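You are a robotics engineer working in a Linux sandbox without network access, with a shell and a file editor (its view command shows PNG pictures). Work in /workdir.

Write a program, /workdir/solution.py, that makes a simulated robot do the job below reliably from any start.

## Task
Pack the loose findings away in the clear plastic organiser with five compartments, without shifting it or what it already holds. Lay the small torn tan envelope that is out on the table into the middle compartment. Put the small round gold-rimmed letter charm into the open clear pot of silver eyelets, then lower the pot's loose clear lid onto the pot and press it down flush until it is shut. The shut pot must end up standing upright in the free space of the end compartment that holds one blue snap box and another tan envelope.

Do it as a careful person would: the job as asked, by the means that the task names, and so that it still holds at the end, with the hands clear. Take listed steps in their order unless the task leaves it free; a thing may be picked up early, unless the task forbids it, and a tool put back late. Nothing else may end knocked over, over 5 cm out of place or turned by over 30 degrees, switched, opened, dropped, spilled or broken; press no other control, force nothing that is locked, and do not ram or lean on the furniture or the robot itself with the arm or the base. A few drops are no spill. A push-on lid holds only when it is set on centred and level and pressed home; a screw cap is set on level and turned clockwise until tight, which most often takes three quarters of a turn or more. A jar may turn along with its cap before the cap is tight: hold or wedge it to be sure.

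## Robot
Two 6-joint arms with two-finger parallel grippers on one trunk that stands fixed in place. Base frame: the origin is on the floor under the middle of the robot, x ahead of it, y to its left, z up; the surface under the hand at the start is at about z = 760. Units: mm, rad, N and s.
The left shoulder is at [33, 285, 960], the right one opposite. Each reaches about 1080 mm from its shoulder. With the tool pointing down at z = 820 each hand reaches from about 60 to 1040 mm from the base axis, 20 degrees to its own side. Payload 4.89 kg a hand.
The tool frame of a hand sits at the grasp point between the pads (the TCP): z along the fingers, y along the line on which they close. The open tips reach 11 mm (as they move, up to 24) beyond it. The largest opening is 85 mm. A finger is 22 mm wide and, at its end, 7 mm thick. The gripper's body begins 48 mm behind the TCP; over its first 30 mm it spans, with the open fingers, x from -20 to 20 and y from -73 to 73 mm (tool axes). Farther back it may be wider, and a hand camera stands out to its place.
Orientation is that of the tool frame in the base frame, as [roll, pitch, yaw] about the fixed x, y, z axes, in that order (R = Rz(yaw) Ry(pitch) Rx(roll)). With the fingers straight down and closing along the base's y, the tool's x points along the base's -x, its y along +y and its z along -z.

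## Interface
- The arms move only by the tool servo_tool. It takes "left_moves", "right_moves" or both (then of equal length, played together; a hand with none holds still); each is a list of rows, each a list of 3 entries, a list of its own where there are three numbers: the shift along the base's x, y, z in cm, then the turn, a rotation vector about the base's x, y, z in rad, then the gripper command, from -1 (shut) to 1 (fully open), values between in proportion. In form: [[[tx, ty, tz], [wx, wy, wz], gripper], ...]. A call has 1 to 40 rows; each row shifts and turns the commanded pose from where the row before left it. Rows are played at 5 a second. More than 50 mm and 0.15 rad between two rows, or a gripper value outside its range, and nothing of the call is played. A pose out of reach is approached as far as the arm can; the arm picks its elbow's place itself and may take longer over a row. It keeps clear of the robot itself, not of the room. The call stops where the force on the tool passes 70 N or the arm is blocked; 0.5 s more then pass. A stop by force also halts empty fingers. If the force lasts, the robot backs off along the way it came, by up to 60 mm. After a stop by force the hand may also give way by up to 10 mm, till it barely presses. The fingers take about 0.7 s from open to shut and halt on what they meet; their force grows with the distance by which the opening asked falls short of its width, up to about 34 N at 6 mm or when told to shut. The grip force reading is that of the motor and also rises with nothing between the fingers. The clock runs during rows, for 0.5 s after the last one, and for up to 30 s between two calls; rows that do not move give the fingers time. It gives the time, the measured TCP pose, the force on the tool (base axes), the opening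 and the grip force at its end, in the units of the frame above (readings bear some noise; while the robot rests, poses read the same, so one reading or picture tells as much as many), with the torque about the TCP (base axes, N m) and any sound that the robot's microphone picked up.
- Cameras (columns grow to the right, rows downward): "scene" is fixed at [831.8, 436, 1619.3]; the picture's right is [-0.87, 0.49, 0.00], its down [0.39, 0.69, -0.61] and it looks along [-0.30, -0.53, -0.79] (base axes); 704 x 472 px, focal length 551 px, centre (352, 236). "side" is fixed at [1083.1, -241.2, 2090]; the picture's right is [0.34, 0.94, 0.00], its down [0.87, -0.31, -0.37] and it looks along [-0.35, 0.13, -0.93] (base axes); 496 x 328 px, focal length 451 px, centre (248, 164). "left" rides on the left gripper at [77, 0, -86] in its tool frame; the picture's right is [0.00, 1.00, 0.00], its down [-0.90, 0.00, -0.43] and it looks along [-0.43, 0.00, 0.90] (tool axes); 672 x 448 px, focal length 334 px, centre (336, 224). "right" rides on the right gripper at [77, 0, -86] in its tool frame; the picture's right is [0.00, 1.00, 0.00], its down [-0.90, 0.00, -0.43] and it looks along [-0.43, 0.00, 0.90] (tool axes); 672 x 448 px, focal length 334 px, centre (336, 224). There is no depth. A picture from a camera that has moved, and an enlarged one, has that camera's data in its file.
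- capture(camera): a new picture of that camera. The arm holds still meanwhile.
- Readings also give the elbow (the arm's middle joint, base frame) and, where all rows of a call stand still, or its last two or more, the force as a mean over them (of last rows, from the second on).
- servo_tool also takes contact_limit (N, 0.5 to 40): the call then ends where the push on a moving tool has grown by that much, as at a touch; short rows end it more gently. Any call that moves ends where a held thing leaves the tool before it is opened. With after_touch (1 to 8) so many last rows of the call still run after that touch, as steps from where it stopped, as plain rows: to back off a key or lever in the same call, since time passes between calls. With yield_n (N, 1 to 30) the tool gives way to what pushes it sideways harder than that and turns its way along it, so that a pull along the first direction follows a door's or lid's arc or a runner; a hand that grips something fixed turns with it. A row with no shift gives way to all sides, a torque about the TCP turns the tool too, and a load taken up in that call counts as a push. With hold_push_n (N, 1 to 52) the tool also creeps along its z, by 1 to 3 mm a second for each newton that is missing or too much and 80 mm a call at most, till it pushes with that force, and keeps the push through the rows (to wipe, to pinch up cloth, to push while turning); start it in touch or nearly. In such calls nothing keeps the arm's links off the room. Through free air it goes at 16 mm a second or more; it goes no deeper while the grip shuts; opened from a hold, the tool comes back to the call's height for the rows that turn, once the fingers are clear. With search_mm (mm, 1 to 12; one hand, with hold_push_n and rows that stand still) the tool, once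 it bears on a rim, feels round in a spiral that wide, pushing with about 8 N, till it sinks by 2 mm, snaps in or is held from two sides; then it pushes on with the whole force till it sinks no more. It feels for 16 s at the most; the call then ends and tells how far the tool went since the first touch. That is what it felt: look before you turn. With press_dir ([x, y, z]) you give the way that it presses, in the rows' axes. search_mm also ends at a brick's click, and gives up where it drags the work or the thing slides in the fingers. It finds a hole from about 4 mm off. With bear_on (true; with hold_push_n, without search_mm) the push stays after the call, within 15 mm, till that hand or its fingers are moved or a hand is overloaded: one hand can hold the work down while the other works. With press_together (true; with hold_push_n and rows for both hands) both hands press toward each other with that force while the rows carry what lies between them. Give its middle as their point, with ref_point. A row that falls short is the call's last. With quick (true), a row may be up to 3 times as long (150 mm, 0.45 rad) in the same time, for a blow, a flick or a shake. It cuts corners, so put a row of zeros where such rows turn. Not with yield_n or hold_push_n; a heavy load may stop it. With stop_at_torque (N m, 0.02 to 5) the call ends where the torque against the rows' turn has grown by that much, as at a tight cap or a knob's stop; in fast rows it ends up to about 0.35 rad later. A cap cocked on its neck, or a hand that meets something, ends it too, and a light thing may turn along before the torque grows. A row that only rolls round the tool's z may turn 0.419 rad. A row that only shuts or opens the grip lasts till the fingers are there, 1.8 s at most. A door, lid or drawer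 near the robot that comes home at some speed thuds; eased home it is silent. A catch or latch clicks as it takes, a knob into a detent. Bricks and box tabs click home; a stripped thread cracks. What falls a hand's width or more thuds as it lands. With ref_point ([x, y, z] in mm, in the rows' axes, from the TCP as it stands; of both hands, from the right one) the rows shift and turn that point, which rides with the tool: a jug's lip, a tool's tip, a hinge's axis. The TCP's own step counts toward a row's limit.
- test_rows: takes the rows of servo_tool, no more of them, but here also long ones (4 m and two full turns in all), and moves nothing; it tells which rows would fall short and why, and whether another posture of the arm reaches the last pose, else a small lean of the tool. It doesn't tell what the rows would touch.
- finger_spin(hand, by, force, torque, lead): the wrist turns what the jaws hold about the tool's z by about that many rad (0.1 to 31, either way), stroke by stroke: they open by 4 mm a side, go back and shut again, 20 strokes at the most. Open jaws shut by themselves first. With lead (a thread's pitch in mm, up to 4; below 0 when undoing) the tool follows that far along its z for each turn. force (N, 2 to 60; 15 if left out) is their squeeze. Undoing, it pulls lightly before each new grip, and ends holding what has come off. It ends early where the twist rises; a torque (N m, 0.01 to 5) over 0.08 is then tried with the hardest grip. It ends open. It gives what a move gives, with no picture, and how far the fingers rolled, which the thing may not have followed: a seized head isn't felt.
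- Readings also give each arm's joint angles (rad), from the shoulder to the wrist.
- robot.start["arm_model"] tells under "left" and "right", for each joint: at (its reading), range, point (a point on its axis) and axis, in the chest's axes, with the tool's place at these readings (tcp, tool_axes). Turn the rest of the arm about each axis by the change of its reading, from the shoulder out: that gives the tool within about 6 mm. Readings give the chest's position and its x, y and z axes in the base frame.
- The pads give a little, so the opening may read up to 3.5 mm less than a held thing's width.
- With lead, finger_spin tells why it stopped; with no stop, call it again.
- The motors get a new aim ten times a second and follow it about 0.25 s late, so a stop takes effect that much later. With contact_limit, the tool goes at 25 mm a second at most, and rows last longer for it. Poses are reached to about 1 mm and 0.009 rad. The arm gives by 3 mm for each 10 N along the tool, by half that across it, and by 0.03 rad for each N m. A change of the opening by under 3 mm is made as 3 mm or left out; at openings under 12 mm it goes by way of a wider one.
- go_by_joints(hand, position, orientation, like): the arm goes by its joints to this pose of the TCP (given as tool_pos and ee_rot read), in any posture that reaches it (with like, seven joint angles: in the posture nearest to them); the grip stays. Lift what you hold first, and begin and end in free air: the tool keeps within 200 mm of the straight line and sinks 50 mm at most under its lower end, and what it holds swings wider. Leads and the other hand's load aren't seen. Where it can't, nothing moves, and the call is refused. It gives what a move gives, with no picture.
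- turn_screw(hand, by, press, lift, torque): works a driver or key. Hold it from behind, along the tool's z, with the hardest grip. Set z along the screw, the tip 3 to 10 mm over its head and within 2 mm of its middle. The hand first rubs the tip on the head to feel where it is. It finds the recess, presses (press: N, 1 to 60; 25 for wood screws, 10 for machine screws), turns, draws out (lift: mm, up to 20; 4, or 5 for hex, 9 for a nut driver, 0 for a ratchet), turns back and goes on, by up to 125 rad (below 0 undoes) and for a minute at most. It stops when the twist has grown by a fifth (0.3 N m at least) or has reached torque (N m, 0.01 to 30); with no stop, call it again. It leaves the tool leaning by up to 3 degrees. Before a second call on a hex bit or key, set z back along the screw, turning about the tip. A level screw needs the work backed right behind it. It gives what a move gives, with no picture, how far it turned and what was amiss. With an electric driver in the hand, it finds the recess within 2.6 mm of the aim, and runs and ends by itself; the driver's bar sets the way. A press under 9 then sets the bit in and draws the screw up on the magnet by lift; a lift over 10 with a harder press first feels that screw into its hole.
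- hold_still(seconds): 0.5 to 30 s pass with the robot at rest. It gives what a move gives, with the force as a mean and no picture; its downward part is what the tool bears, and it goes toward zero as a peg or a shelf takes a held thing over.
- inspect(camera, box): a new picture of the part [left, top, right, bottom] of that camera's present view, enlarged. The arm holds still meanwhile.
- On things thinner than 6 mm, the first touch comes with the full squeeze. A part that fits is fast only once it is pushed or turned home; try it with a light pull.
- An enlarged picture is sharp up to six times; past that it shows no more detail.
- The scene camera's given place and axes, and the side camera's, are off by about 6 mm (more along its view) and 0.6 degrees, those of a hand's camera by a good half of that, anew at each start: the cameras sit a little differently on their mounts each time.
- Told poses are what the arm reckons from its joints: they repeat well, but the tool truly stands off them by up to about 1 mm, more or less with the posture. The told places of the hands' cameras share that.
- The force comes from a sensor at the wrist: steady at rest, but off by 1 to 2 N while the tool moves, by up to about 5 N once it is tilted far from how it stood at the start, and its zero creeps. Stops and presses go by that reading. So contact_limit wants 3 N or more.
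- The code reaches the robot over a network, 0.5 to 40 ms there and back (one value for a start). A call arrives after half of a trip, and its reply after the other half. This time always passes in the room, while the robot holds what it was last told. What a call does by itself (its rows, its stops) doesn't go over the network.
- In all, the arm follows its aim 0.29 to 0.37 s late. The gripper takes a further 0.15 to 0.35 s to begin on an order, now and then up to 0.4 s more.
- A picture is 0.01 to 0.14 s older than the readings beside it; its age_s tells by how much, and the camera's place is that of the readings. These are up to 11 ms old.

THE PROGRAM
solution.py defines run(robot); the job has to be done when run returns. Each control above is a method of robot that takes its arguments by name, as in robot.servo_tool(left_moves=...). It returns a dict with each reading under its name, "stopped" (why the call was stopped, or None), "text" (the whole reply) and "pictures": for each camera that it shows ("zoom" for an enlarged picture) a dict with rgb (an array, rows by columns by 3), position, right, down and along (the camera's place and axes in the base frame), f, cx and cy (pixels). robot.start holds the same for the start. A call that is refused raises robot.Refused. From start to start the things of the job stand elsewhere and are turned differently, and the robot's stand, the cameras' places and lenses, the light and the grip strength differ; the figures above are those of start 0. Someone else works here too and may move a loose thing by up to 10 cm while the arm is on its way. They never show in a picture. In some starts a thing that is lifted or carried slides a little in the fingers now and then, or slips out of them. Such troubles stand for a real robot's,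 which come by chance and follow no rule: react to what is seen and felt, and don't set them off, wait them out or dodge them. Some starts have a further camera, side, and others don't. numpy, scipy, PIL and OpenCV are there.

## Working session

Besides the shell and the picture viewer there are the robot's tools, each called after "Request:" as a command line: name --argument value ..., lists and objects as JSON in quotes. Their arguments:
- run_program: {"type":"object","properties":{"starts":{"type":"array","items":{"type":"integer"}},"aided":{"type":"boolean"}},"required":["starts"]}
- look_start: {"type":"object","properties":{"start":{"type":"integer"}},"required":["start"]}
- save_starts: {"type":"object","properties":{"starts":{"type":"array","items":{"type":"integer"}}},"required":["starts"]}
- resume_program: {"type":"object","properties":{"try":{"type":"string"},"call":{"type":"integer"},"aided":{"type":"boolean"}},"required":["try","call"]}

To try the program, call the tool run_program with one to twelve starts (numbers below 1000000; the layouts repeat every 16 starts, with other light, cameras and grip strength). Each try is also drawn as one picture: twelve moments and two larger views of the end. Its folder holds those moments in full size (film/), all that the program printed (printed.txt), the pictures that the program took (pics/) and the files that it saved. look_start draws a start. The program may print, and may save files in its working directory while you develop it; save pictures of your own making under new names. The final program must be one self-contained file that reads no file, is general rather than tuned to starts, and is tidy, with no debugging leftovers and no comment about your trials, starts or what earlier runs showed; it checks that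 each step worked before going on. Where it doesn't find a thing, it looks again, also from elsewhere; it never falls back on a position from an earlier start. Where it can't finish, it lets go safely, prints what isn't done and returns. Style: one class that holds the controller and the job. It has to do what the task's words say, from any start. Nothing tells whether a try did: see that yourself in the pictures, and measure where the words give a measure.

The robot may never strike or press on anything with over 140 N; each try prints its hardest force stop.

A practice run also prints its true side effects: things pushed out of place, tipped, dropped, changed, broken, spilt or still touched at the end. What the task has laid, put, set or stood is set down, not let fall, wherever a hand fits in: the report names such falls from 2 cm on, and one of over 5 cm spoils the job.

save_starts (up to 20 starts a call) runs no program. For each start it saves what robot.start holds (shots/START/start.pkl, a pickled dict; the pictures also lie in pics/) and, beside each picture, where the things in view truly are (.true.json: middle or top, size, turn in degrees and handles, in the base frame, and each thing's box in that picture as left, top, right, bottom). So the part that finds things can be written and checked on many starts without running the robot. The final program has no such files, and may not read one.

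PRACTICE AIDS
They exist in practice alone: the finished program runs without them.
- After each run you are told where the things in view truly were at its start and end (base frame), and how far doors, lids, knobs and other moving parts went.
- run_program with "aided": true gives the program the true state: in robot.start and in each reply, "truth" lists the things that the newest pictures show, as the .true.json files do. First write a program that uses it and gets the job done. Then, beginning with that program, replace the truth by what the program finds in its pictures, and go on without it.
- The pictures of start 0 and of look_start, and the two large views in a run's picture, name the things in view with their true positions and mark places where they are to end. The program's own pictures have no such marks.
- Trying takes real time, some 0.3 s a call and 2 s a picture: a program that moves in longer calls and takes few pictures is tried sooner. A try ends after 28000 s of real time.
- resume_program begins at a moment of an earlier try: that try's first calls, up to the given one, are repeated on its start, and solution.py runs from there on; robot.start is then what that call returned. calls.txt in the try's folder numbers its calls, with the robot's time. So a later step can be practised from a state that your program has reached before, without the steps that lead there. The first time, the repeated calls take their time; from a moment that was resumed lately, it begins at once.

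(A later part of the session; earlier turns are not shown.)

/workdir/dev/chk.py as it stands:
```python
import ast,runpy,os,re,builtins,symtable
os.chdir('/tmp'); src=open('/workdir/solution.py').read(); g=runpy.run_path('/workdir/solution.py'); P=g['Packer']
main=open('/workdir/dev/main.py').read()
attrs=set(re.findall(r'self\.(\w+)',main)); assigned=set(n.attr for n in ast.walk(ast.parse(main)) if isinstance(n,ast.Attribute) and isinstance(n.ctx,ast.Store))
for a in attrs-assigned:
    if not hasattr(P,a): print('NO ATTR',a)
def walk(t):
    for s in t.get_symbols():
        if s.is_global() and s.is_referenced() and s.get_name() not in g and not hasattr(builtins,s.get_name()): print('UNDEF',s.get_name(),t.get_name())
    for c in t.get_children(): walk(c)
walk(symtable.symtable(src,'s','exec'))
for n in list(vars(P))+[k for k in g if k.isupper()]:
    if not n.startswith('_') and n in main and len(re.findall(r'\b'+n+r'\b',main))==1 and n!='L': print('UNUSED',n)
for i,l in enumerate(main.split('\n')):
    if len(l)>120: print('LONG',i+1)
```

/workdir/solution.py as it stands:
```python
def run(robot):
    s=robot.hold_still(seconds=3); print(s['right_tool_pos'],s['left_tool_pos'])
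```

```bash
cd /workdir && wc -l dev/main.py && cat dev/mk.sh && ls runs | tail -20
```

```text
991 dev/main.py
#!/bin/bash
cd /workdir; cat dev/main.py $(for f in "$@"; do echo dev/$f; done) > solution.py; python3 dev/chk.py
038_start0
038_start12
038_start13
038_start18
039_start100
039_start101
039_start102
039_start103
039_start104
039_start105
039_start106
039_start107
039_start108
039_start109
040_start105
040_start15
040_start6
041_start105
042_start105
043_start105
```

```bash
cd /workdir && sed -n 1,420p dev/main.py
```

```text
"""Packs the loose findings into the clear organiser.

The hand cameras find everything. Each is first calibrated on the printed top of the snap box
in the end compartment. Units are mm, rad and N; a "place" is [x, y, heading] in the base frame.
"""
import itertools
import math
from collections import namedtuple

import cv2
import numpy as np
from scipy import ndimage
from scipy.optimize import least_squares, minimize
from scipy.spatial import KDTree
from scipy.spatial.transform import Rotation

SIDE = {'left': 1, 'right': -1}
REACH = 870.0                 # from an arm's first axis, with the tool pointing down
SPAN = 895.0                  # the fingertips keep within this of a point on that axis, 60 under the table
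MAX_YAW = 2.0
TRIES = 12                    # of a step
SEARCHES = 3                  # of the whole table, for a thing that is not found
REST = (np.zeros(3), np.zeros(3))

TABLE = 760.0
SKIM = TABLE + 10             # underside of a load over the bare table
CARRY = TABLE + 38            # and over the pot and other small things
CLEAR = TABLE + 85            # empty fingertips: above all that is near
HIGH = TABLE + 380            # and above all that is on the table

# The organiser's frame has its origin on the snap box in the end compartment, where the white
# line of its print meets its front edge; x runs along the compartment, y toward the others.
BOX_TOP = TABLE + 23.4
WALL_TOP = TABLE + 52.4
FLOOR = TABLE + 2
FRONT_WALL = -48.4            # inner face
FORECOURT = -131.0            # where a load is looked over before it goes in
END_BAY = -8.6
MIDDLE_BAY = np.array([14.5, 100.0])
BAY_WIDTH = 52.5
FOOTPRINT = np.array([[-51.0, -39.0], [260.0, 239.0]])   # with the open lid behind it
PRINT = (('navy', 1, 52, -35, -1), ('red', 1, 52, 1, 12), ('tan', 62, 95, -30, 8),
         ('bare', -35, -14, -30, 10), ('navy', -40, 5, 25, 55), ('navy', 30, 85, 25, 55),
         ('red', -40, 85, 57, 68), ('tan', -28, -2, 28, 52))

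POT_RIM, POT_RADIUS = 26.7, 22.5
SHUT_HEIGHT, LID_HEIGHT, LID_RADIUS = 29.0, 5.0, 24.0
LID_TILT = 0.2                # as it is hooked over the rim
POT_TILT = 0.06               # as it is let into its space, its foot away from the snap box
# Bright edges of the clear parts: radius, and height from the part's top.
LID_RINGS = ((19.15, -0.2), (20.97, -0.2), (23.5, -0.7), (23.6, -5.0))
RIM_RING = ((21.85, 0.0),)
COLLAR_RING = ((22.7, -7.5),)
TAB_OUTLINE = np.array([(20.5, -16), (27.1, -12.5), (28.8, -1.9), (29.4, 7.2), (21, 13.4)])
ENVELOPE_ROLL = 0.035         # of the hand: the finger at its thin end is lower than the one at its flap
ENVELOPE_OUTLINE = np.array([(-23.3, 23), (-8, 23.3), (-7, 11.6), (23.6, 13.4), (23.9, -16.3),
                             (-7, -15), (-7, -18), (-24.2, -23)])

# seen_at: height of its look from above; likeness: least score of a candidate.
Look = namedtuple('Look', 'seen_at likeness')
THINGS = {'envelope': Look(5, 0.35), 'charm': Look(3, 0.06), 'lid': Look(3, 0.2), 'pot': Look(11, 0.25)}

# The jaws before the grip, on the thing (within slack) and as asked; how far it hangs below the fingertips.
Grip = namedtuple('Grip', 'kind opening width slack squeeze hang')
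ENVELOPE_ENDS = Grip('envelope', 60, 46.5, 2, 44, 0)
ENVELOPE_SIDES = Grip('envelope', 44, 29, 2.5, 26, 0)
ENVELOPE_ANYHOW = Grip('envelope', 70, 41, 11, 28, 0)
CHARM_RIM = Grip('charm', 28, 19, 2.5, 15, 0)
LID_RIM = Grip('lid', 58, 48, 2.5, 44, 0)
LID_ON_POT = Grip('lid', 72, 48, 2.5, 44, 23)
POT_TOP = Grip('pot', 58, 48, 2.5, 44, 18)
LEAST_GRIP = 2.0              # force of fingers that hold something


class Packer:
    """The controller and the job. A step that goes wrong raises an error and is tried anew."""

    def __init__(self, robot):
        self.robot = robot
        self.state = robot.start
        self.lens, self.shoulder = {}, {}
        for hand in SIDE:
            position, turn = self.pose(hand)
            pic = self.mounted(robot.start['pictures'][hand], np.zeros(6))
            self.lens[hand] = dict(pic, origin=turn.inv().apply(pic['origin'] - position),
                                   axes=turn.inv().as_matrix() @ pic['axes'])
            axis = np.add(robot.start['arm_model'][hand]['point'][0], robot.start['chest position'])
            self.shoulder[hand] = axis[:2]
        self.opening = {hand: 85.0 for hand in SIDE}
        self.lean = np.zeros(3)   # of the tool from the vertical: a turn about ahead and left
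        self.mount = {}           # hand: how its camera sits off the told place
        self.frames = {}          # hand: the organiser's frame as that arm measures it
        self.frame = None
        self.hand = None          # the hand at work
        self.load = None          # its grip on what it holds
        self.refuge = None        # where that can be set down
        self.felt_table = TABLE   # the table's height as that hand last felt it
        self.places = {}          # thing: where it was last seen
        self.hints = {kind: [] for kind in THINGS}
        self.clutter = None       # points at which the table is not bare
        self.blocked = []         # places at which the fingers did not get down
        self.snapped = False

    # ------------------------------------------------------------------ geometry

    @staticmethod
    def spin(angle):
        return np.array([[math.cos(angle), -math.sin(angle)], [math.sin(angle), math.cos(angle)]])

    @staticmethod
    def wrap(angle, period=2 * math.pi):
        return (angle + period / 2) % period - period / 2

    @staticmethod
    def tip_reach(width):
        """How far the fingertips stand out beyond the TCP at this opening."""
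        return math.sqrt(57.5 ** 2 - (width / 2 - 5.5) ** 2) - 33.3

    @staticmethod
    def peak(profile):
        """Fractional index and height of a profile's maximum."""
        i = int(np.clip(np.argmax(profile), 1, len(profile) - 2))
        a, b, c = profile[i - 1:i + 2]
        return i + float(np.clip(0.5 * (a - c) / min(a - 2 * b + c, -1e-9), -1, 1)), b

    def from_organiser(self, local):
        return self.frame[:2] + np.asarray(local, float) @ self.spin(self.frame[2]).T

    def to_organiser(self, xy):
        return (np.asarray(xy)[..., :2] - self.frame[:2]) @ self.spin(self.frame[2])

    def room(self, xy):
        """Distance of points from the organiser."""
        local = self.to_organiser(xy)
        return np.linalg.norm(local - np.clip(local, *FOOTPRINT), axis=-1)

    # ------------------------------------------------------------------ motion

    def pose(self, hand=None):
        hand = hand or self.hand
        return (np.array(self.state[hand + '_tool_pos'], float),
                Rotation.from_euler('xyz', self.state[hand + '_ee_rot']))

    def xy(self):
        return self.pose()[0][:2]

    def yaw(self):
        ahead = self.pose()[1].apply([-1, 0, 0])
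        return math.atan2(ahead[1], ahead[0])

    def width(self):
        return self.state[self.hand + '_width']

    def gripping(self):
        return self.state[self.hand + '_finger_force'] > LEAST_GRIP

    def tips(self):
        return self.pose()[0][2] - self.tip_reach(self.width())

    def play(self, rows, **options):
        """Plays rows of [shift, turn]; tells whether a touch ended them."""
        command = float(np.clip(self.opening[self.hand] / 42.5 - 1, -1, 1))
        rows = [[[float(v) / 10 for v in shift], [float(v) for v in turn], command]
                for shift, turn in rows]
        stopped = None
        while rows and not stopped:
            self.state = self.robot.servo_tool(**{self.hand + '_moves': rows[:40]}, **options)
            self.snapped |= 'snap' in self.state['text']
            stopped = self.state['stopped']
            rows = [] if 'out of reach' in self.state['text'] else rows[40:]
        if self.load and (not self.gripping() or 'left the tool' in (stopped or '')):
            kind, self.load = self.load.kind, None
            self.places[kind] = self.xy()
            raise RuntimeError(f'the {kind} slipped out of the fingers')
        if stopped and ('contact_limit' not in options or 'force' not in stopped):
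            raise RuntimeError(stopped)
        return bool(stopped)

    def rows_to(self, legs, step):
        """Rows of straight legs (xy, fingertip height, yaw; None stays), the tool pointing down."""
        turn, rows = self.pose()[1], []
        here = np.r_[self.xy(), self.tips(), self.yaw()]
        for xy, tips, yaw in legs:
            there = np.r_[here[:2] if xy is None else xy[:2], here[2] if tips is None else tips,
                          here[3] if yaw is None else yaw]
            way, residual = there - here, (turn * self.downward(here[3]).inv()).as_rotvec()
            count = math.ceil(max(np.linalg.norm(way[:3]) / step, abs(way[3]) / 0.11,
                                  np.linalg.norm(residual) / 0.03, 1))
            for share in np.arange(1, count + 1) / count:
                aim = Rotation.from_rotvec(residual * (1 - share)) * self.downward(here[3] + way[3] * share)
                rows.append((way[:3] / count, (aim * turn.inv()).as_rotvec()))
                turn = aim
            rows.append(REST)
            here = there
        return rows

    def move(self, xy=None, tips=None, yaw=None, step=30, **options):
        return self.play(self.rows_to([(xy, tips, yaw)], step), **options)

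    def downward(self, yaw):
        lean = Rotation.from_rotvec(self.lean)
        return Rotation.from_euler('z', yaw) * lean * Rotation.from_euler('y', math.pi)

    def shift(self, by, count=1, **options):
        rows = [(np.asarray(by, float) / count, np.zeros(3))] * count
        return self.play(rows + [REST], **options)

    def settle(self, xy, slack, heading=0.0):
        """Nudges the hand until it reads within slack (along, across the heading) of xy."""
        for k in range(16):
            miss = (xy - self.xy()) @ self.spin(heading)
            if (abs(miss) <= slack).all():
                return
            dither = 0.4 * np.array([0, (-1) ** (k // 2)]) * (slack[1] > slack[0])
            self.shift([*self.spin(heading) @ (0.6 * miss + dither), 0])

    def jaws(self, opening):
        self.opening[self.hand] = opening
        self.play([REST] * 3)

    def ceiling(self, xy):
        """The greatest height of the fingertips over xy."""
        return TABLE - 60 + math.sqrt(max(SPAN ** 2 - np.sum((xy - self.shoulder[self.hand]) ** 2), 0))

    def travel(self, xy, tips, yaw):
        """Takes the empty hand up, across and down."""
        level = max(CLEAR, self.tips(), tips)
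        rise, arrive = (min(level, max(self.ceiling(end[:2]), CLEAR + 20)) for end in (self.xy(), xy))
        legs = [(None, rise, None)] * int(self.tips() < rise - 2) + [(xy, arrive, yaw)]
        self.play(self.rows_to(legs + [(None, tips, None)] * int(tips < arrive - 2), 45))

    def carry(self, xy, yaw, least=SKIM):
        """Takes the load to xy, round the organiser where it can, and as low as the way allows."""
        radius = self.load.width / 2 + 25
        need = np.clip(self.room(self.xy()) - 1, 20, radius)
        low, high = FOOTPRINT[0] - radius - 8, FOOTPRINT[1] + radius + 8
        near, far = self.from_organiser(low), self.from_organiser([low[0], high[1]])
        level, route = WALL_TOP + 11, [xy]
        for corners in ([], [near], [far], [near, far], [far, near]):
            points = [self.xy(), *corners, xy[:2]]
            way = np.vstack([np.linspace(a, b, 60) for a, b in zip(points, points[1:])])
            if self.room(way).min() >= need:
                level, route = max(least, SKIM if self.bare(way, radius - 8) else CARRY), points[1:]
                break
        tips = level + self.load.hang
        legs = [(None, tips, None)] * int(abs(self.tips() - tips) > 2)
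        self.play(self.rows_to(legs + [(point, tips, yaw) for point in route], 30))
        if level == SKIM:
            self.refuge = np.r_[xy[:2], yaw]

    def bare(self, way, margin):
        """Whether nothing stands within the margin of the way."""
        if self.load.kind != 'pot' and 'pot' in self.places:
            if np.linalg.norm(way - self.places['pot'][:2], axis=1).min() < margin + POT_RADIUS:
                return False
        return (KDTree(way).query(self.clutter)[0] < margin).sum() < 40

    def use(self, hand):
        """Makes this the hand at work, with the other one out of its way."""
        if hand == self.hand:
            return
        self.hand = next(other for other in SIDE if other != hand)
        self.park()
        self.hand = hand
        self.frame = self.frames.get(hand, self.frame)

    def park(self):
        rest = np.array([420, 450 * SIDE[self.hand]])
        self.travel(rest, HIGH - 50, 0)
        if np.linalg.norm(self.xy() - rest) > 30:
            raise RuntimeError(f'the {self.hand} hand does not get out of the way')

    def choose_hand(self, usual, *spots):
        """Takes the usual hand, or the other where only that one reaches all spots."""
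        far = {hand: max(np.linalg.norm(spot[:2] - self.shoulder[hand]) for spot in spots)
               for hand in SIDE}
        self.use(usual if far[usual] <= REACH else min(far, key=far.get))
        if self.hand not in self.mount:
            self.calibrate()

    # ------------------------------------------------------------------ pictures

    @staticmethod
    def mounted(pic, mount):
        """The picture with its camera's true place and axes."""
        u, _, v = np.linalg.svd(np.stack([pic['right'], pic['down'], pic['along']], axis=1))
        return dict(pic, origin=pic['position'] + u @ v @ mount[:3],
                    axes=u @ v @ Rotation.from_rotvec(mount[3:]).as_matrix())

    @staticmethod
    def project(pic, points):
        seen = (np.asarray(points, float) - pic['origin']) @ pic['axes']
        return seen[..., :2] / np.maximum(seen[..., 2:], 1) * pic['f'] + [pic['cx'] - 0.5, pic['cy'] - 0.5]

    @staticmethod
    def on_level(pic, pixels, z):
        flat = (pixels - [pic['cx'] - 0.5, pic['cy'] - 0.5]) / pic['f']
        rays = np.c_[flat, np.ones(len(flat))] @ pic['axes'].T
        return (pic['origin'] + rays * (z - pic['origin'][2]) / rays[:, 2:])[:, :2]

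    def picture(self, xy, z, half):
        """An enlarged picture, by the hand at work, of a level patch round xy."""
        position, turn = self.pose()
        lens = self.lens[self.hand]
        corners = np.array([[-1, -1], [-1, 1], [1, -1], [1, 1]]) * half @ self.spin(self.yaw()).T + xy[:2]
        pixels = self.project(lens, turn.inv().apply(np.c_[corners, [z] * 4] - position))
        whole = np.array(lens['rgb'].shape[1::-1])
        low, high = np.clip(pixels.min(0), 0, whole), np.clip(pixels.max(0), 0, whole)
        size = whole * np.clip(math.ceil(((high - low) / whole).max() * 56) / 56, 1 / 5.6, 1)
        corner = np.clip((low + high - size) / 2, 0, whole - size).astype(int)
        box = [int(round(v)) for v in (*corner, *(corner + size))]
        pic = self.robot.inspect(camera=self.hand, box=box)['pictures']['zoom']
        return self.mounted(pic, self.mount.get(self.hand, np.zeros(6)))

    def look_down(self, xy, z, half, yaw, ahead=28, tips=CLEAR):
        """Brings the camera nearly straight above xy and takes its picture."""
        if self.load:
            self.carry(self.lookout(xy, yaw, ahead), yaw, CARRY)
        else:
            self.travel(self.lookout(xy, yaw, ahead), tips, yaw)
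        return self.picture(xy, z, half)

    def lookout(self, xy, yaw, ahead=28):
        return xy[:2] + self.spin(yaw) @ [self.lens[self.hand]['origin'][0] - ahead, 0]

    def plan(self, pic, xy, z, half, scale=1.0, yaw=0.0):
        """The picture as a map of level z, rows along the yaw: colours, places, what is in view."""
        along, across = (np.arange(-h, h + 1e-6, 1 / scale) for h in np.broadcast_to(half, 2).round())
        grid = np.stack(np.meshgrid(along, across, indexing='ij'), -1) @ self.spin(yaw).T + xy[:2]
        pixels = self.project(pic, np.dstack([grid, np.full(grid.shape[:2], z)])).astype(np.float32)
        rgb = pic['rgb'].astype(np.float32) + 4
        shrink = pic['f'] / np.linalg.norm(np.r_[xy[:2], z] - pic['origin']) / scale
        if shrink > 1.2:
            rgb = cv2.GaussianBlur(rgb, (0, 0), 0.4 * shrink)
        colours = cv2.remap(rgb, pixels, None, cv2.INTER_LINEAR, borderMode=cv2.BORDER_REPLICATE)
        in_view = ((pixels >= 0) & (pixels <= np.array(rgb.shape[1::-1]) - 1)).all(-1)
        some = rgb[::4, ::4].reshape(-1, 3)
        tint = np.ptp(some, axis=1) / some.max(1)
        return colours / np.median(some[tint <= np.median(tint)], axis=0), grid, in_view

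    # ------------------------------------------------------------------ recognising things

    @staticmethod
    def warmth(colours):
        return (colours[..., 0] - colours[..., 2]) / (colours[..., 0] + colours[..., 2])

    def tan(self, colours):
        red, green, _ = np.moveaxis(colours, -1, 0)
        return np.clip((self.warmth(colours) - 0.12) / 0.15, 0, 1) * (green > 0.5 * red)

    @staticmethod
    def busy(colours):
        """Where a map shows something other than the plain table."""
        grey = np.log(colours.mean(-1))
        return (abs(grey - cv2.GaussianBlur(grey, (0, 0), 2)) > 0.07) | (np.ptp(colours, axis=-1) > 0.2)

    @staticmethod
    def sectors(values, inner, outer, count=8):
        """For every pixel, the means over the sectors of a ring round it."""
        y, x = np.mgrid[-int(outer):int(outer) + 1, -int(outer):int(outer) + 1]
        ring = (np.hypot(x, y) >= inner) & (np.hypot(x, y) <= outer)
        part = ((np.arctan2(y, x) / (2 * math.pi) + 0.5) * count).astype(int) % count
        kernels = [(ring & (part == k)).astype(np.float32) for k in range(count)]
        return np.stack([cv2.filter2D(values.astype(np.float32), -1, k / k.sum()) for k in kernels])

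    def likeness(self, kind, colours):
        """How much the surroundings of each pixel of a map (1 px a mm) look like the thing."""
        sectors = self.sectors
        if kind == 'envelope':            # a tan patch of its size with little tan round it
            tan = self.tan(colours)
            around = np.sort(sectors(tan, 31, 36), axis=0)
            return sectors(tan, 0, 15).min(0) - around[3] - 0.5 * around.mean(0)
        if kind == 'charm':               # a closed golden ring
            warm = np.clip(self.warmth(colours), 0, 0.3)
            ring = np.sort(sectors(warm, 6.5, 9.5) - sectors(warm, 12.5, 16), axis=0)[1]
            return 5 * ring - sectors(warm, 0, 3, 1)[0]
        grey = np.log(colours.mean(-1))
        rough = np.minimum(abs(grey - cv2.GaussianBlur(grey, (0, 0), 2)), 0.15)
        if kind == 'lid':                 # a pale ring with the bare table inside
            beside = np.maximum(sectors(grey, 9, 16), sectors(grey, 27, 31))
            ring = np.sort(sectors(grey, 19.5, 24) - beside, axis=0)[1]
            return 10 * (ring - sectors(rough, 0, 14, 1)[0])
        tint = np.maximum(np.ptp(colours, axis=-1) / colours.max(-1) - 0.12, 0)
        glitter = np.sort(sectors(rough, 12, 17), axis=0)[:3].mean(0)   # a colourless, glittering disc
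        return (15 * (glitter - np.sort(sectors(rough, 27, 33), axis=0)[4])
                - 3 * np.sort(sectors(tint, 0, 18), axis=0)[3])

    def best_spot(self, pic, kind, xy, z, within):
        """Middle and score of what looks most like the thing near xy."""
        colours, grid, _ = self.plan(pic, xy, z, within + 37)
        score = np.where(np.linalg.norm(grid - xy[:2], axis=-1) <= within, self.likeness(kind, colours), -1)
        top = np.unravel_index(np.argmax(score), score.shape)
        weight = np.maximum(score - score[top] + max(0.5 * score[top], 0.01), 0)
        weight *= np.linalg.norm(grid - grid[top], axis=-1) < 22
        return np.tensordot(weight, grid, 2) / weight.sum(), score[top]

    def fit_envelope(self, pic, xy, z):
        """The envelope's place, its heading from flap to body, its face (-1: overturned); the score."""
        colours, grid, _ = self.plan(pic, xy, z, 56, 2)
        tan, found = self.tan(colours).astype(np.float32), []
        for heading, face in itertools.product(np.radians(np.arange(-180, 180, 2)), (1, -1)):
            outline = (ENVELOPE_OUTLINE * [1, face] @ self.spin(heading).T)[:, ::-1] * 2 + 80
            inside = cv2.fillPoly(np.zeros((161, 161), np.uint8), [np.int32(outline * 16)], 1, shift=4)
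            band = cv2.dilate(inside, cv2.getStructuringElement(cv2.MORPH_ELLIPSE, (21, 21))) - inside
            template = np.float32(inside / inside.sum() - band / band.sum())
            score = cv2.matchTemplate(tan, template, cv2.TM_CCORR)
            row, column = np.unravel_index(np.argmax(score), score.shape)
            found.append((score[row, column], *grid[row + 80, column + 80], heading, face))
        score, *place = max(found)
        return np.array(place), score

    def line_picture(self, pic, point, blur):
        per_mm = pic['f'] / np.linalg.norm(point[:3] - pic['origin'])
        return cv2.GaussianBlur(np.log(pic['rgb'].astype(np.float32).mean(-1) + 4), (0, 0), blur * per_mm)

    def line_scores(self, pic, grey, points, poses):
        """How much brighter points of a part are than their two sides; a pose is x, y, z and two slopes."""
        poses = np.atleast_2d(poses)
        tilts = Rotation.from_rotvec(np.c_[poses[:, 4], -poses[:, 3], np.zeros(len(poses))]).as_matrix()
        pixels = self.project(pic, points[:, None] @ tilts.transpose(0, 2, 1) + poses[:, None, :3])
```

```bash
cd /workdir && sed -n 420,720p dev/main.py
```

```text
        pixels = self.project(pic, points[:, None] @ tilts.transpose(0, 2, 1) + poses[:, None, :3])
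        inner, middle, outer = ndimage.map_coordinates(grey, [pixels[..., 1], pixels[..., 0]],
                                                       order=1, mode='nearest')
        return np.tanh((middle - (inner + outer) / 2) / 0.15).mean(-1)

    @staticmethod
    def ring_points(rings, count=120):
        """Points just inside, on and just outside the rings."""
        angle = np.linspace(0, 2 * math.pi, count, endpoint=False)
        way = np.c_[np.cos(angle), np.sin(angle), np.zeros(count)]
        return np.array([np.vstack([way * (r + side) + [0, 0, z] for r, z in rings])
                         for side in (-0.9, 0, 0.9)])

    def fit_rings(self, pic, rings, guess, within, free):
        """Pose and score of a clear round part; the first `free` entries of the pose are fitted."""
        soft, sharp = (self.line_picture(pic, guess, blur) for blur in (0.35, 0.2))
        few, many = self.ring_points(rings, 24), self.ring_points(rings)
        steps = np.arange(-within, within + 0.01, 0.7)
        ahead = self.spin(self.yaw())[:, 0]
        heights, slopes = ((1, -2, -5), np.arange(-0.3, 0.31, 0.05)) if free == 5 else ((0,), (0,))
        offsets = itertools.product(steps, steps, heights, slopes)
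        seeds = np.r_[guess[:3], 0, 0] + [(x, y, z, *ahead * slope) for x, y, z, slope in offsets]
        unit, fits = np.diag([1, 1, 1, 0.04, 0.04])[:free], []
        simplex = np.vstack([np.zeros(free), 0.5 * np.eye(free)])
        options = dict(initial_simplex=simplex, xatol=0.03, fatol=1e-3)
        batches = np.array_split(seeds, len(seeds) // 500 + 1)
        rough = np.concatenate([self.line_scores(pic, soft, few, batch) for batch in batches])
        for seed in seeds[np.argsort(-rough)[:8]]:
            fit = minimize(lambda v: -self.line_scores(pic, sharp, many, seed + v @ unit)[0], simplex[0],
                           method='Nelder-Mead', options=options)
            fits.append((seed + fit.x @ unit, -fit.fun))
        return max(fits, key=lambda fit: fit[1])

    def tab_heading(self, pic, lid):
        outline = np.vstack([np.linspace(a, b, 10) for a, b in zip(TAB_OUTLINE, TAB_OUTLINE[1:])])
        grey = self.line_picture(pic, lid, 0.4)
        headings, scores = np.radians(np.arange(-180, 180, 2)), []
        for heading in headings:
            points = np.array([np.c_[outline @ self.spin(heading).T * grow, np.full(len(outline), -0.7)]
                               for grow in (0.95, 1, 1.05)])
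            scores.append(self.line_scores(pic, grey, points, lid)[0])
        return headings[np.argmax(ndimage.gaussian_filter1d(np.array(scores), 1.5, mode='wrap'))]

    def recognise(self, pic, kind, xy):
        """The exact place of the thing if the close picture shows it at xy, else None."""
        if kind == 'envelope':
            place, score = self.fit_envelope(pic, xy, TABLE + THINGS[kind].seen_at)
            expected = kind in self.places and np.linalg.norm(place[:2] - self.places[kind][:2]) < 40
            return place if score > (0.55 if expected else 0.7) else None
        if kind == 'charm':
            middle, score = self.best_spot(pic, kind, xy, TABLE + THINGS[kind].seen_at, 5)
            return np.r_[middle, 0] if score > 0.3 else None
        top, within = (TABLE + LID_HEIGHT, 5) if kind == 'lid' else (TABLE + SHUT_HEIGHT, 20)
        lid, score = self.fit_rings(pic, LID_RINGS, np.r_[xy[:2], top], within, 3)
        if score > 0.4:
            return np.r_[lid[:2], self.tab_heading(pic, lid)]
        if kind == 'pot':
            rim, score = self.fit_rings(pic, RIM_RING, np.r_[xy[:2], TABLE + POT_RIM], within, 2)
            if score > 0.45:
                return np.r_[rim[:2], math.nan]       # open: no tab to give it a heading
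        return None

    # ------------------------------------------------------------------ the organiser

    def spot_organiser(self, pic, xy, half, headings):
        """Score and frame of the best match for the colours of the snap boxes and their neighbours."""
        colours, grid, in_view = self.plan(pic, xy, BOX_TOP, half)
        red, green, blue = np.moveaxis(colours, -1, 0)
        classes = dict(navy=np.clip((-self.warmth(colours) - 0.06) / 0.12, 0, 1) * (red < 0.7),
                       red=np.clip((red / green - 1.1) / 0.2, 0, 1) * (green < 1.25 * blue),
                       tan=self.tan(colours) * (green > 1.2 * blue))
        classes['bare'] = np.clip(1 - sum(classes.values()), 0, 1)
        classes = {name: cv2.blur(np.float32(part * in_view), (3, 3))[::2, ::2]
                   for name, part in classes.items()}
        offsets, found = np.stack(np.mgrid[-110:111:2, -110:111:2], -1), []
        for heading in headings:
            u, v = np.moveaxis(offsets @ self.spin(heading), -1, 0)
            total = 0
            for name, u0, u1, v0, v1 in PRINT:
                patch = np.float32((u >= u0) & (u <= u1) & (v >= v0) & (v <= v1))
                share = cv2.filter2D(classes[name], -1, patch / patch.sum(), borderType=cv2.BORDER_CONSTANT)
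                total = total + np.log(np.maximum(share, 0) + 0.01) / len(PRINT)
            top = np.unravel_index(np.argmax(total), total.shape)
            found.append((math.exp(total[top]), *grid[::2, ::2][top], heading))
        score, *frame = max(found)
        return score, np.array(frame)

    def fit_box(self, pic, frame):
        """The organiser's frame from the snap box's front edge and white line, or None."""
        scale = 8
        for within, turns in ((9, np.arange(-6, 7, 1.5)), (2, np.arange(-1.5, 1.6, 0.3))):
            found = []
            for heading in frame[2] + np.radians(turns):
                middle = frame[:2] + self.spin(heading) @ [20, -10]
                grey = self.plan(pic, middle, BOX_TOP, (34, 26), scale, heading)[0].mean(-1)
                grey /= np.percentile(grey, 95)
                across = np.median(grey[18 * scale:62 * scale], axis=0)
                ridge = -ndimage.gaussian_filter1d(across, 0.4 * scale, order=2) * scale ** 2
                v, line = self.peak(ridge[(36 - within) * scale:(36 + within) * scale])
                v = v / scale - within
                along = np.percentile(grey[:, int((10 + v) * scale):int((34 + v) * scale)], 25, axis=1)
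                fall = -ndimage.gaussian_filter1d(along, 0.3 * scale, order=1) * scale
                u, edge = self.peak(fall[(14 - within) * scale:(14 + within) * scale])
                corner = frame[:2] + self.spin(heading) @ [u / scale - within, v]
                found.append((line * edge, *corner, heading))
            index, _ = self.peak(np.array(found)[:, 0])
            strength, *frame = (np.interp(index, np.arange(len(found)), column) for column in zip(*found))
            frame = np.array(frame)
        return frame if strength > 0.4 else None

    def calibrate(self):
        """Measures how the camera sits on the hand at work, and the organiser's frame with it."""
        side, heading, views = SIDE[self.hand], self.frame[2], []
        self.jaws(85)
        for x, y, height, yaw in ((-10, 0, 200, 0), (5, 0, 90, 0), (-20, 0, 110, 1.3), (-20, 0, 190, 1.3),
                                  (-20, 0, 190, -1.3), (-20, 0, 110, -1.3), (-10, 45 * side, 130, 0),
                                  (-25, -8, 90, 0)):
            yaw = float(np.clip(heading + yaw, -MAX_YAW, MAX_YAW))
            self.travel(self.from_organiser([x, y]), TABLE + height, yaw)
            middle = self.from_organiser([20, -10])
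            pic = self.picture(middle, BOX_TOP, 48 if views else 110)
            if not views:
                headings = heading + np.radians(np.arange(-15, 16, 3))
                _, self.frame = self.spot_organiser(pic, middle, 110, headings)
            frame = self.fit_box(pic, self.frame)
            if frame is not None:
                self.frame = frame if not views else self.frame
                line = [frame[:2], frame[:2] + self.spin(frame[2]) @ [50, 0]]
                views.append((pic, self.project(pic, np.c_[line, [BOX_TOP] * 2])))
        if len(views) < 6:
            raise RuntimeError('the snap box in the end compartment is not to be made out')

        def misses(values):
            out = []
            for pic, pixels in views:
                near, far = self.on_level(self.mounted(pic, values[:6]), pixels, BOX_TOP)
                out += [*(near - values[6:8]), 0.5 * ((far - near) @ self.spin(values[8]))[1]]
            return np.r_[np.array(out) / 0.15, values[:3] / 5, values[3:6] / 0.008]

        units = [1, 1, 1, 0.003, 0.003, 0.003, 1, 1, 0.003]
        fit = least_squares(misses, np.r_[np.zeros(6), self.frame], loss='soft_l1', f_scale=2, x_scale=units)
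        if np.median(abs(fit.fun)) > 2.5:
            raise RuntimeError('the views of the snap box disagree')
        self.mount[self.hand] = fit.x[:6]
        self.frame = self.frames[self.hand] = fit.x[6:]

    def measure_gap(self):
        """The middle of the free space between the front wall and the snap box."""
        heading = self.frame[2]
        pic = self.look_down(self.from_organiser([0, END_BAY]), BOX_TOP, 62, heading, 28, WALL_TOP + 18)
        frame = self.fit_box(pic, self.frame)
        if frame is None:
            raise RuntimeError('the snap box in the end compartment is not to be made out')
        self.frame = self.frames[self.hand] = frame
        spot = self.from_organiser([FRONT_WALL, END_BAY])
        pic = self.look_down(spot, WALL_TOP, 30, heading, 28, WALL_TOP + 18)
        along = np.median(self.plan(pic, spot, WALL_TOP, (5, 14), 10, heading)[0].mean(-1), axis=1)
        index, _ = self.peak(ndimage.gaussian_filter1d(along, 2, order=1)[35:])
        wall = FRONT_WALL + index / 10 - 1.5
        if -wall < LID_RADIUS + POT_RADIUS:
            raise RuntimeError('the free space in the end compartment is too short for the pot')
        return self.from_organiser([(wall + LID_RADIUS - POT_RADIUS + POT_TILT * SHUT_HEIGHT) / 2, END_BAY])

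    # ------------------------------------------------------------------ searching

    def scan(self, xy):
        """Looks over the table from high up; gives the pictures with the areas that they map."""
        self.travel(xy, HIGH, 0)
        middles = [self.xy() + [35, 180 * side] for side in (-1, 1)]
        return [(self.picture(middle, TABLE, np.array([170, 185])), middle, (170, 215)) for middle in middles]

    def candidates(self, views, kind):
        """Places outside the organiser that look like the thing, the likeliest first."""
        found = []
        for pic, middle, half in views:
            colours, grid, in_view = self.plan(pic, middle, TABLE + THINGS[kind].seen_at, half)
            score = self.likeness(kind, colours)
            good = (score == ndimage.maximum_filter(score, 25)) & (score > THINGS[kind].likeness)
            good &= ndimage.minimum_filter(in_view, 25, mode='constant') & (self.room(grid) > 8)
            found += [(value, *xy) for value, xy in zip(score[good], grid[good])]
        spots = []
        for _, *xy in sorted(found, reverse=True):
            near = min(np.linalg.norm(xy - shoulder) for shoulder in self.shoulder.values()) < REACH + 40
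            if near and all(np.linalg.norm(xy - spot) > 25 for spot in spots):
                spots.append(np.array(xy))
        return spots[:3]

    def survey(self, offset=(0, 0)):
        """Looks over the whole table with both hands, for the organiser and the loose things."""
        views = []
        for hand in ('right', 'left'):
            self.use(hand)
            for x in (465, 735):
                views += self.scan([x + offset[0], (170 + offset[1]) * SIDE[hand]])
        if not self.frames:
            headings = np.radians(np.arange(-180, 180, 10))
            matches = [self.spot_organiser(*view, headings) for view in views]
            score, frame = max(matches, key=lambda match: match[0])
            if score < 0.15:
                raise LookupError('the organiser is nowhere to be seen')
            self.frame = frame
        self.hints = {kind: self.candidates(views, kind) for kind in THINGS}
        maps = [self.plan(pic, middle, TABLE, half) for pic, middle, half in views]
        self.clutter = np.vstack([grid[self.busy(colours) & in_view] for colours, grid, in_view in maps])

    def examine(self, kind, xy, tips):
        """Looks round xy from this height; gives the thing's exact place and the picture, or None."""
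        z = TABLE + THINGS[kind].seen_at
        for within in (50, 25, 25):
            yaw = 0.0
            if self.load:         # keep the load beside the organiser, not over it
                yaws = sorted(np.arange(-MAX_YAW, MAX_YAW + 0.01, 0.25), key=abs)
                yaw = max(yaws, key=lambda yaw: min(self.room(self.lookout(xy, yaw)), 46))
            pic = self.look_down(xy, z, within + 30, yaw, tips=tips)
            middle, score = self.best_spot(pic, kind, xy, z, within)
            if score < THINGS[kind].likeness or self.room(middle) < 5:
                return None
            if np.linalg.norm(middle - xy[:2]) < 12:
                pic = self.picture(middle, z, 48)
                place = self.recognise(pic, kind, middle)
                return None if place is None else (place, pic)
            xy = middle
        return None

    def guesses(self, kind):
        """Where to look for a thing, and from how high: at its last place, round that, all over."""
        if kind in self.places:
            last = self.places[kind][:2]
            around = [last + self.spin(angle) @ [80, 0] for angle in np.arange(6) * math.pi / 3]
            yield from ((spot, CLEAR) for spot in [last, *around] if spot is last or self.room(spot) > 0)
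        else:
            yield from ((spot, HIGH) for spot in self.hints[kind])
        if not self.load:
            for offset in ((0, 0), (-50, 110)):
                self.survey(offset)
                yield from ((spot, HIGH) for spot in self.hints[kind])

    def locate(self, kind, usual, *then):
        """Finds a thing, with a hand that also reaches the spots where it is to go."""
        for guess, tips in self.guesses(kind):
            if not self.load:
                self.choose_hand(usual, guess, *then)
            found = self.examine(kind, guess, tips)
            if found and tips == HIGH:
                found = self.examine(kind, found[0], CLEAR)
            if found:
                self.places[kind] = found[0]
                self.clutter = self.clutter[np.linalg.norm(self.clutter - found[0][:2], axis=1) > 60]
                return found
        self.places.pop(kind, None)
        raise LookupError(f'the {kind} is nowhere to be seen')

    # ------------------------------------------------------------------ handling

    def wall_room(self, grip, xy, yaw):
        """How far the parts of the hand keep from the organiser as it takes this grip."""
        linkage = 17 if grip.hang else 34         # how far it stands out at the height of the walls
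        parts = [(u, v) for u in (-16, 0, 16) for v in np.linspace(-1, 1, 15) * (grip.opening / 2 + linkage)]
        return self.room(xy[:2] + parts @ self.spin(yaw).T)

    def best_yaw(self, pic, grip, place, options):
        """Of options (yaw, cost) the yaw at which the open fingers are freest round the thing."""
        colours, grid, in_view = self.plan(pic, place, TABLE + 5, 50)
        busy, inner = self.busy(colours) & in_view, grip.opening / 2

        def cost(option):
            yaw, extra = option
            u, v = abs(np.moveaxis((grid - place[:2]) @ self.spin(yaw), -1, 0))
            under = busy[(u < 14) & (v > inner + 1) & (v < inner + 15)].mean()
            walls = np.maximum(8 - self.wall_room(grip, place, yaw), 0).sum()
            tried = sum(abs(self.wrap(old[2] - yaw, math.pi)) < 0.15
                        for old in self.blocked if np.linalg.norm(old[:2] - place[:2]) < 10)
            return extra + 0.05 * abs(yaw) + 3 * under + walls + 2 * tried

        options = [(self.wrap(yaw), extra) for yaw, extra in options]
        return min((option for option in options if abs(option[0]) <= MAX_YAW), key=cost)[0]

    def pick(self, grip, xy, yaw, roll=0.0):
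        """Pinches a thing, a flat one with the fingertips at the table, and lifts it a little."""
        sink = self.tip_reach(grip.width) - self.tip_reach(grip.opening)
        dip = abs(roll) * (grip.opening / 2 + 7)
        self.blocked.append(np.r_[xy[:2], yaw])
        if self.wall_room(grip, xy, yaw).min() < 2:
            raise RuntimeError(f'the {grip.kind} is too near the organiser')
        self.jaws(grip.opening)
        self.travel(xy, CLEAR, yaw)
        self.lean = np.array([roll, 0, 0])
        self.move(xy, WALL_TOP + 6)
        if np.linalg.norm(self.xy() - xy[:2]) > 2.5:
            raise RuntimeError(f'the {grip.kind} is out of reach')
        if self.move(xy, TABLE + (grip.hang + sink if grip.hang else 4 + dip), step=5, contact_limit=4):
            raise RuntimeError(f'the fingers met something on the way down to the {grip.kind}')
        if not grip.hang:
            if not self.shift([0, 0, -15], 15, contact_limit=3) or self.tips() > TABLE + 2.8 + dip:
                raise RuntimeError(f'no bare table was felt beside the {grip.kind}')
            overhang = max(TABLE + dip - 1 - self.tips(), 0)      # of the lower finger, at the table's edge
            self.shift([0, 0, overhang + sink - 0.5 - abs(roll) * (grip.opening - grip.width) / 2])
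            self.felt_table = self.tips() - sink
        self.blocked.pop()
        self.jaws(grip.width + 4)                 # so that the fingers meet it gently
        self.jaws(grip.squeeze)
```

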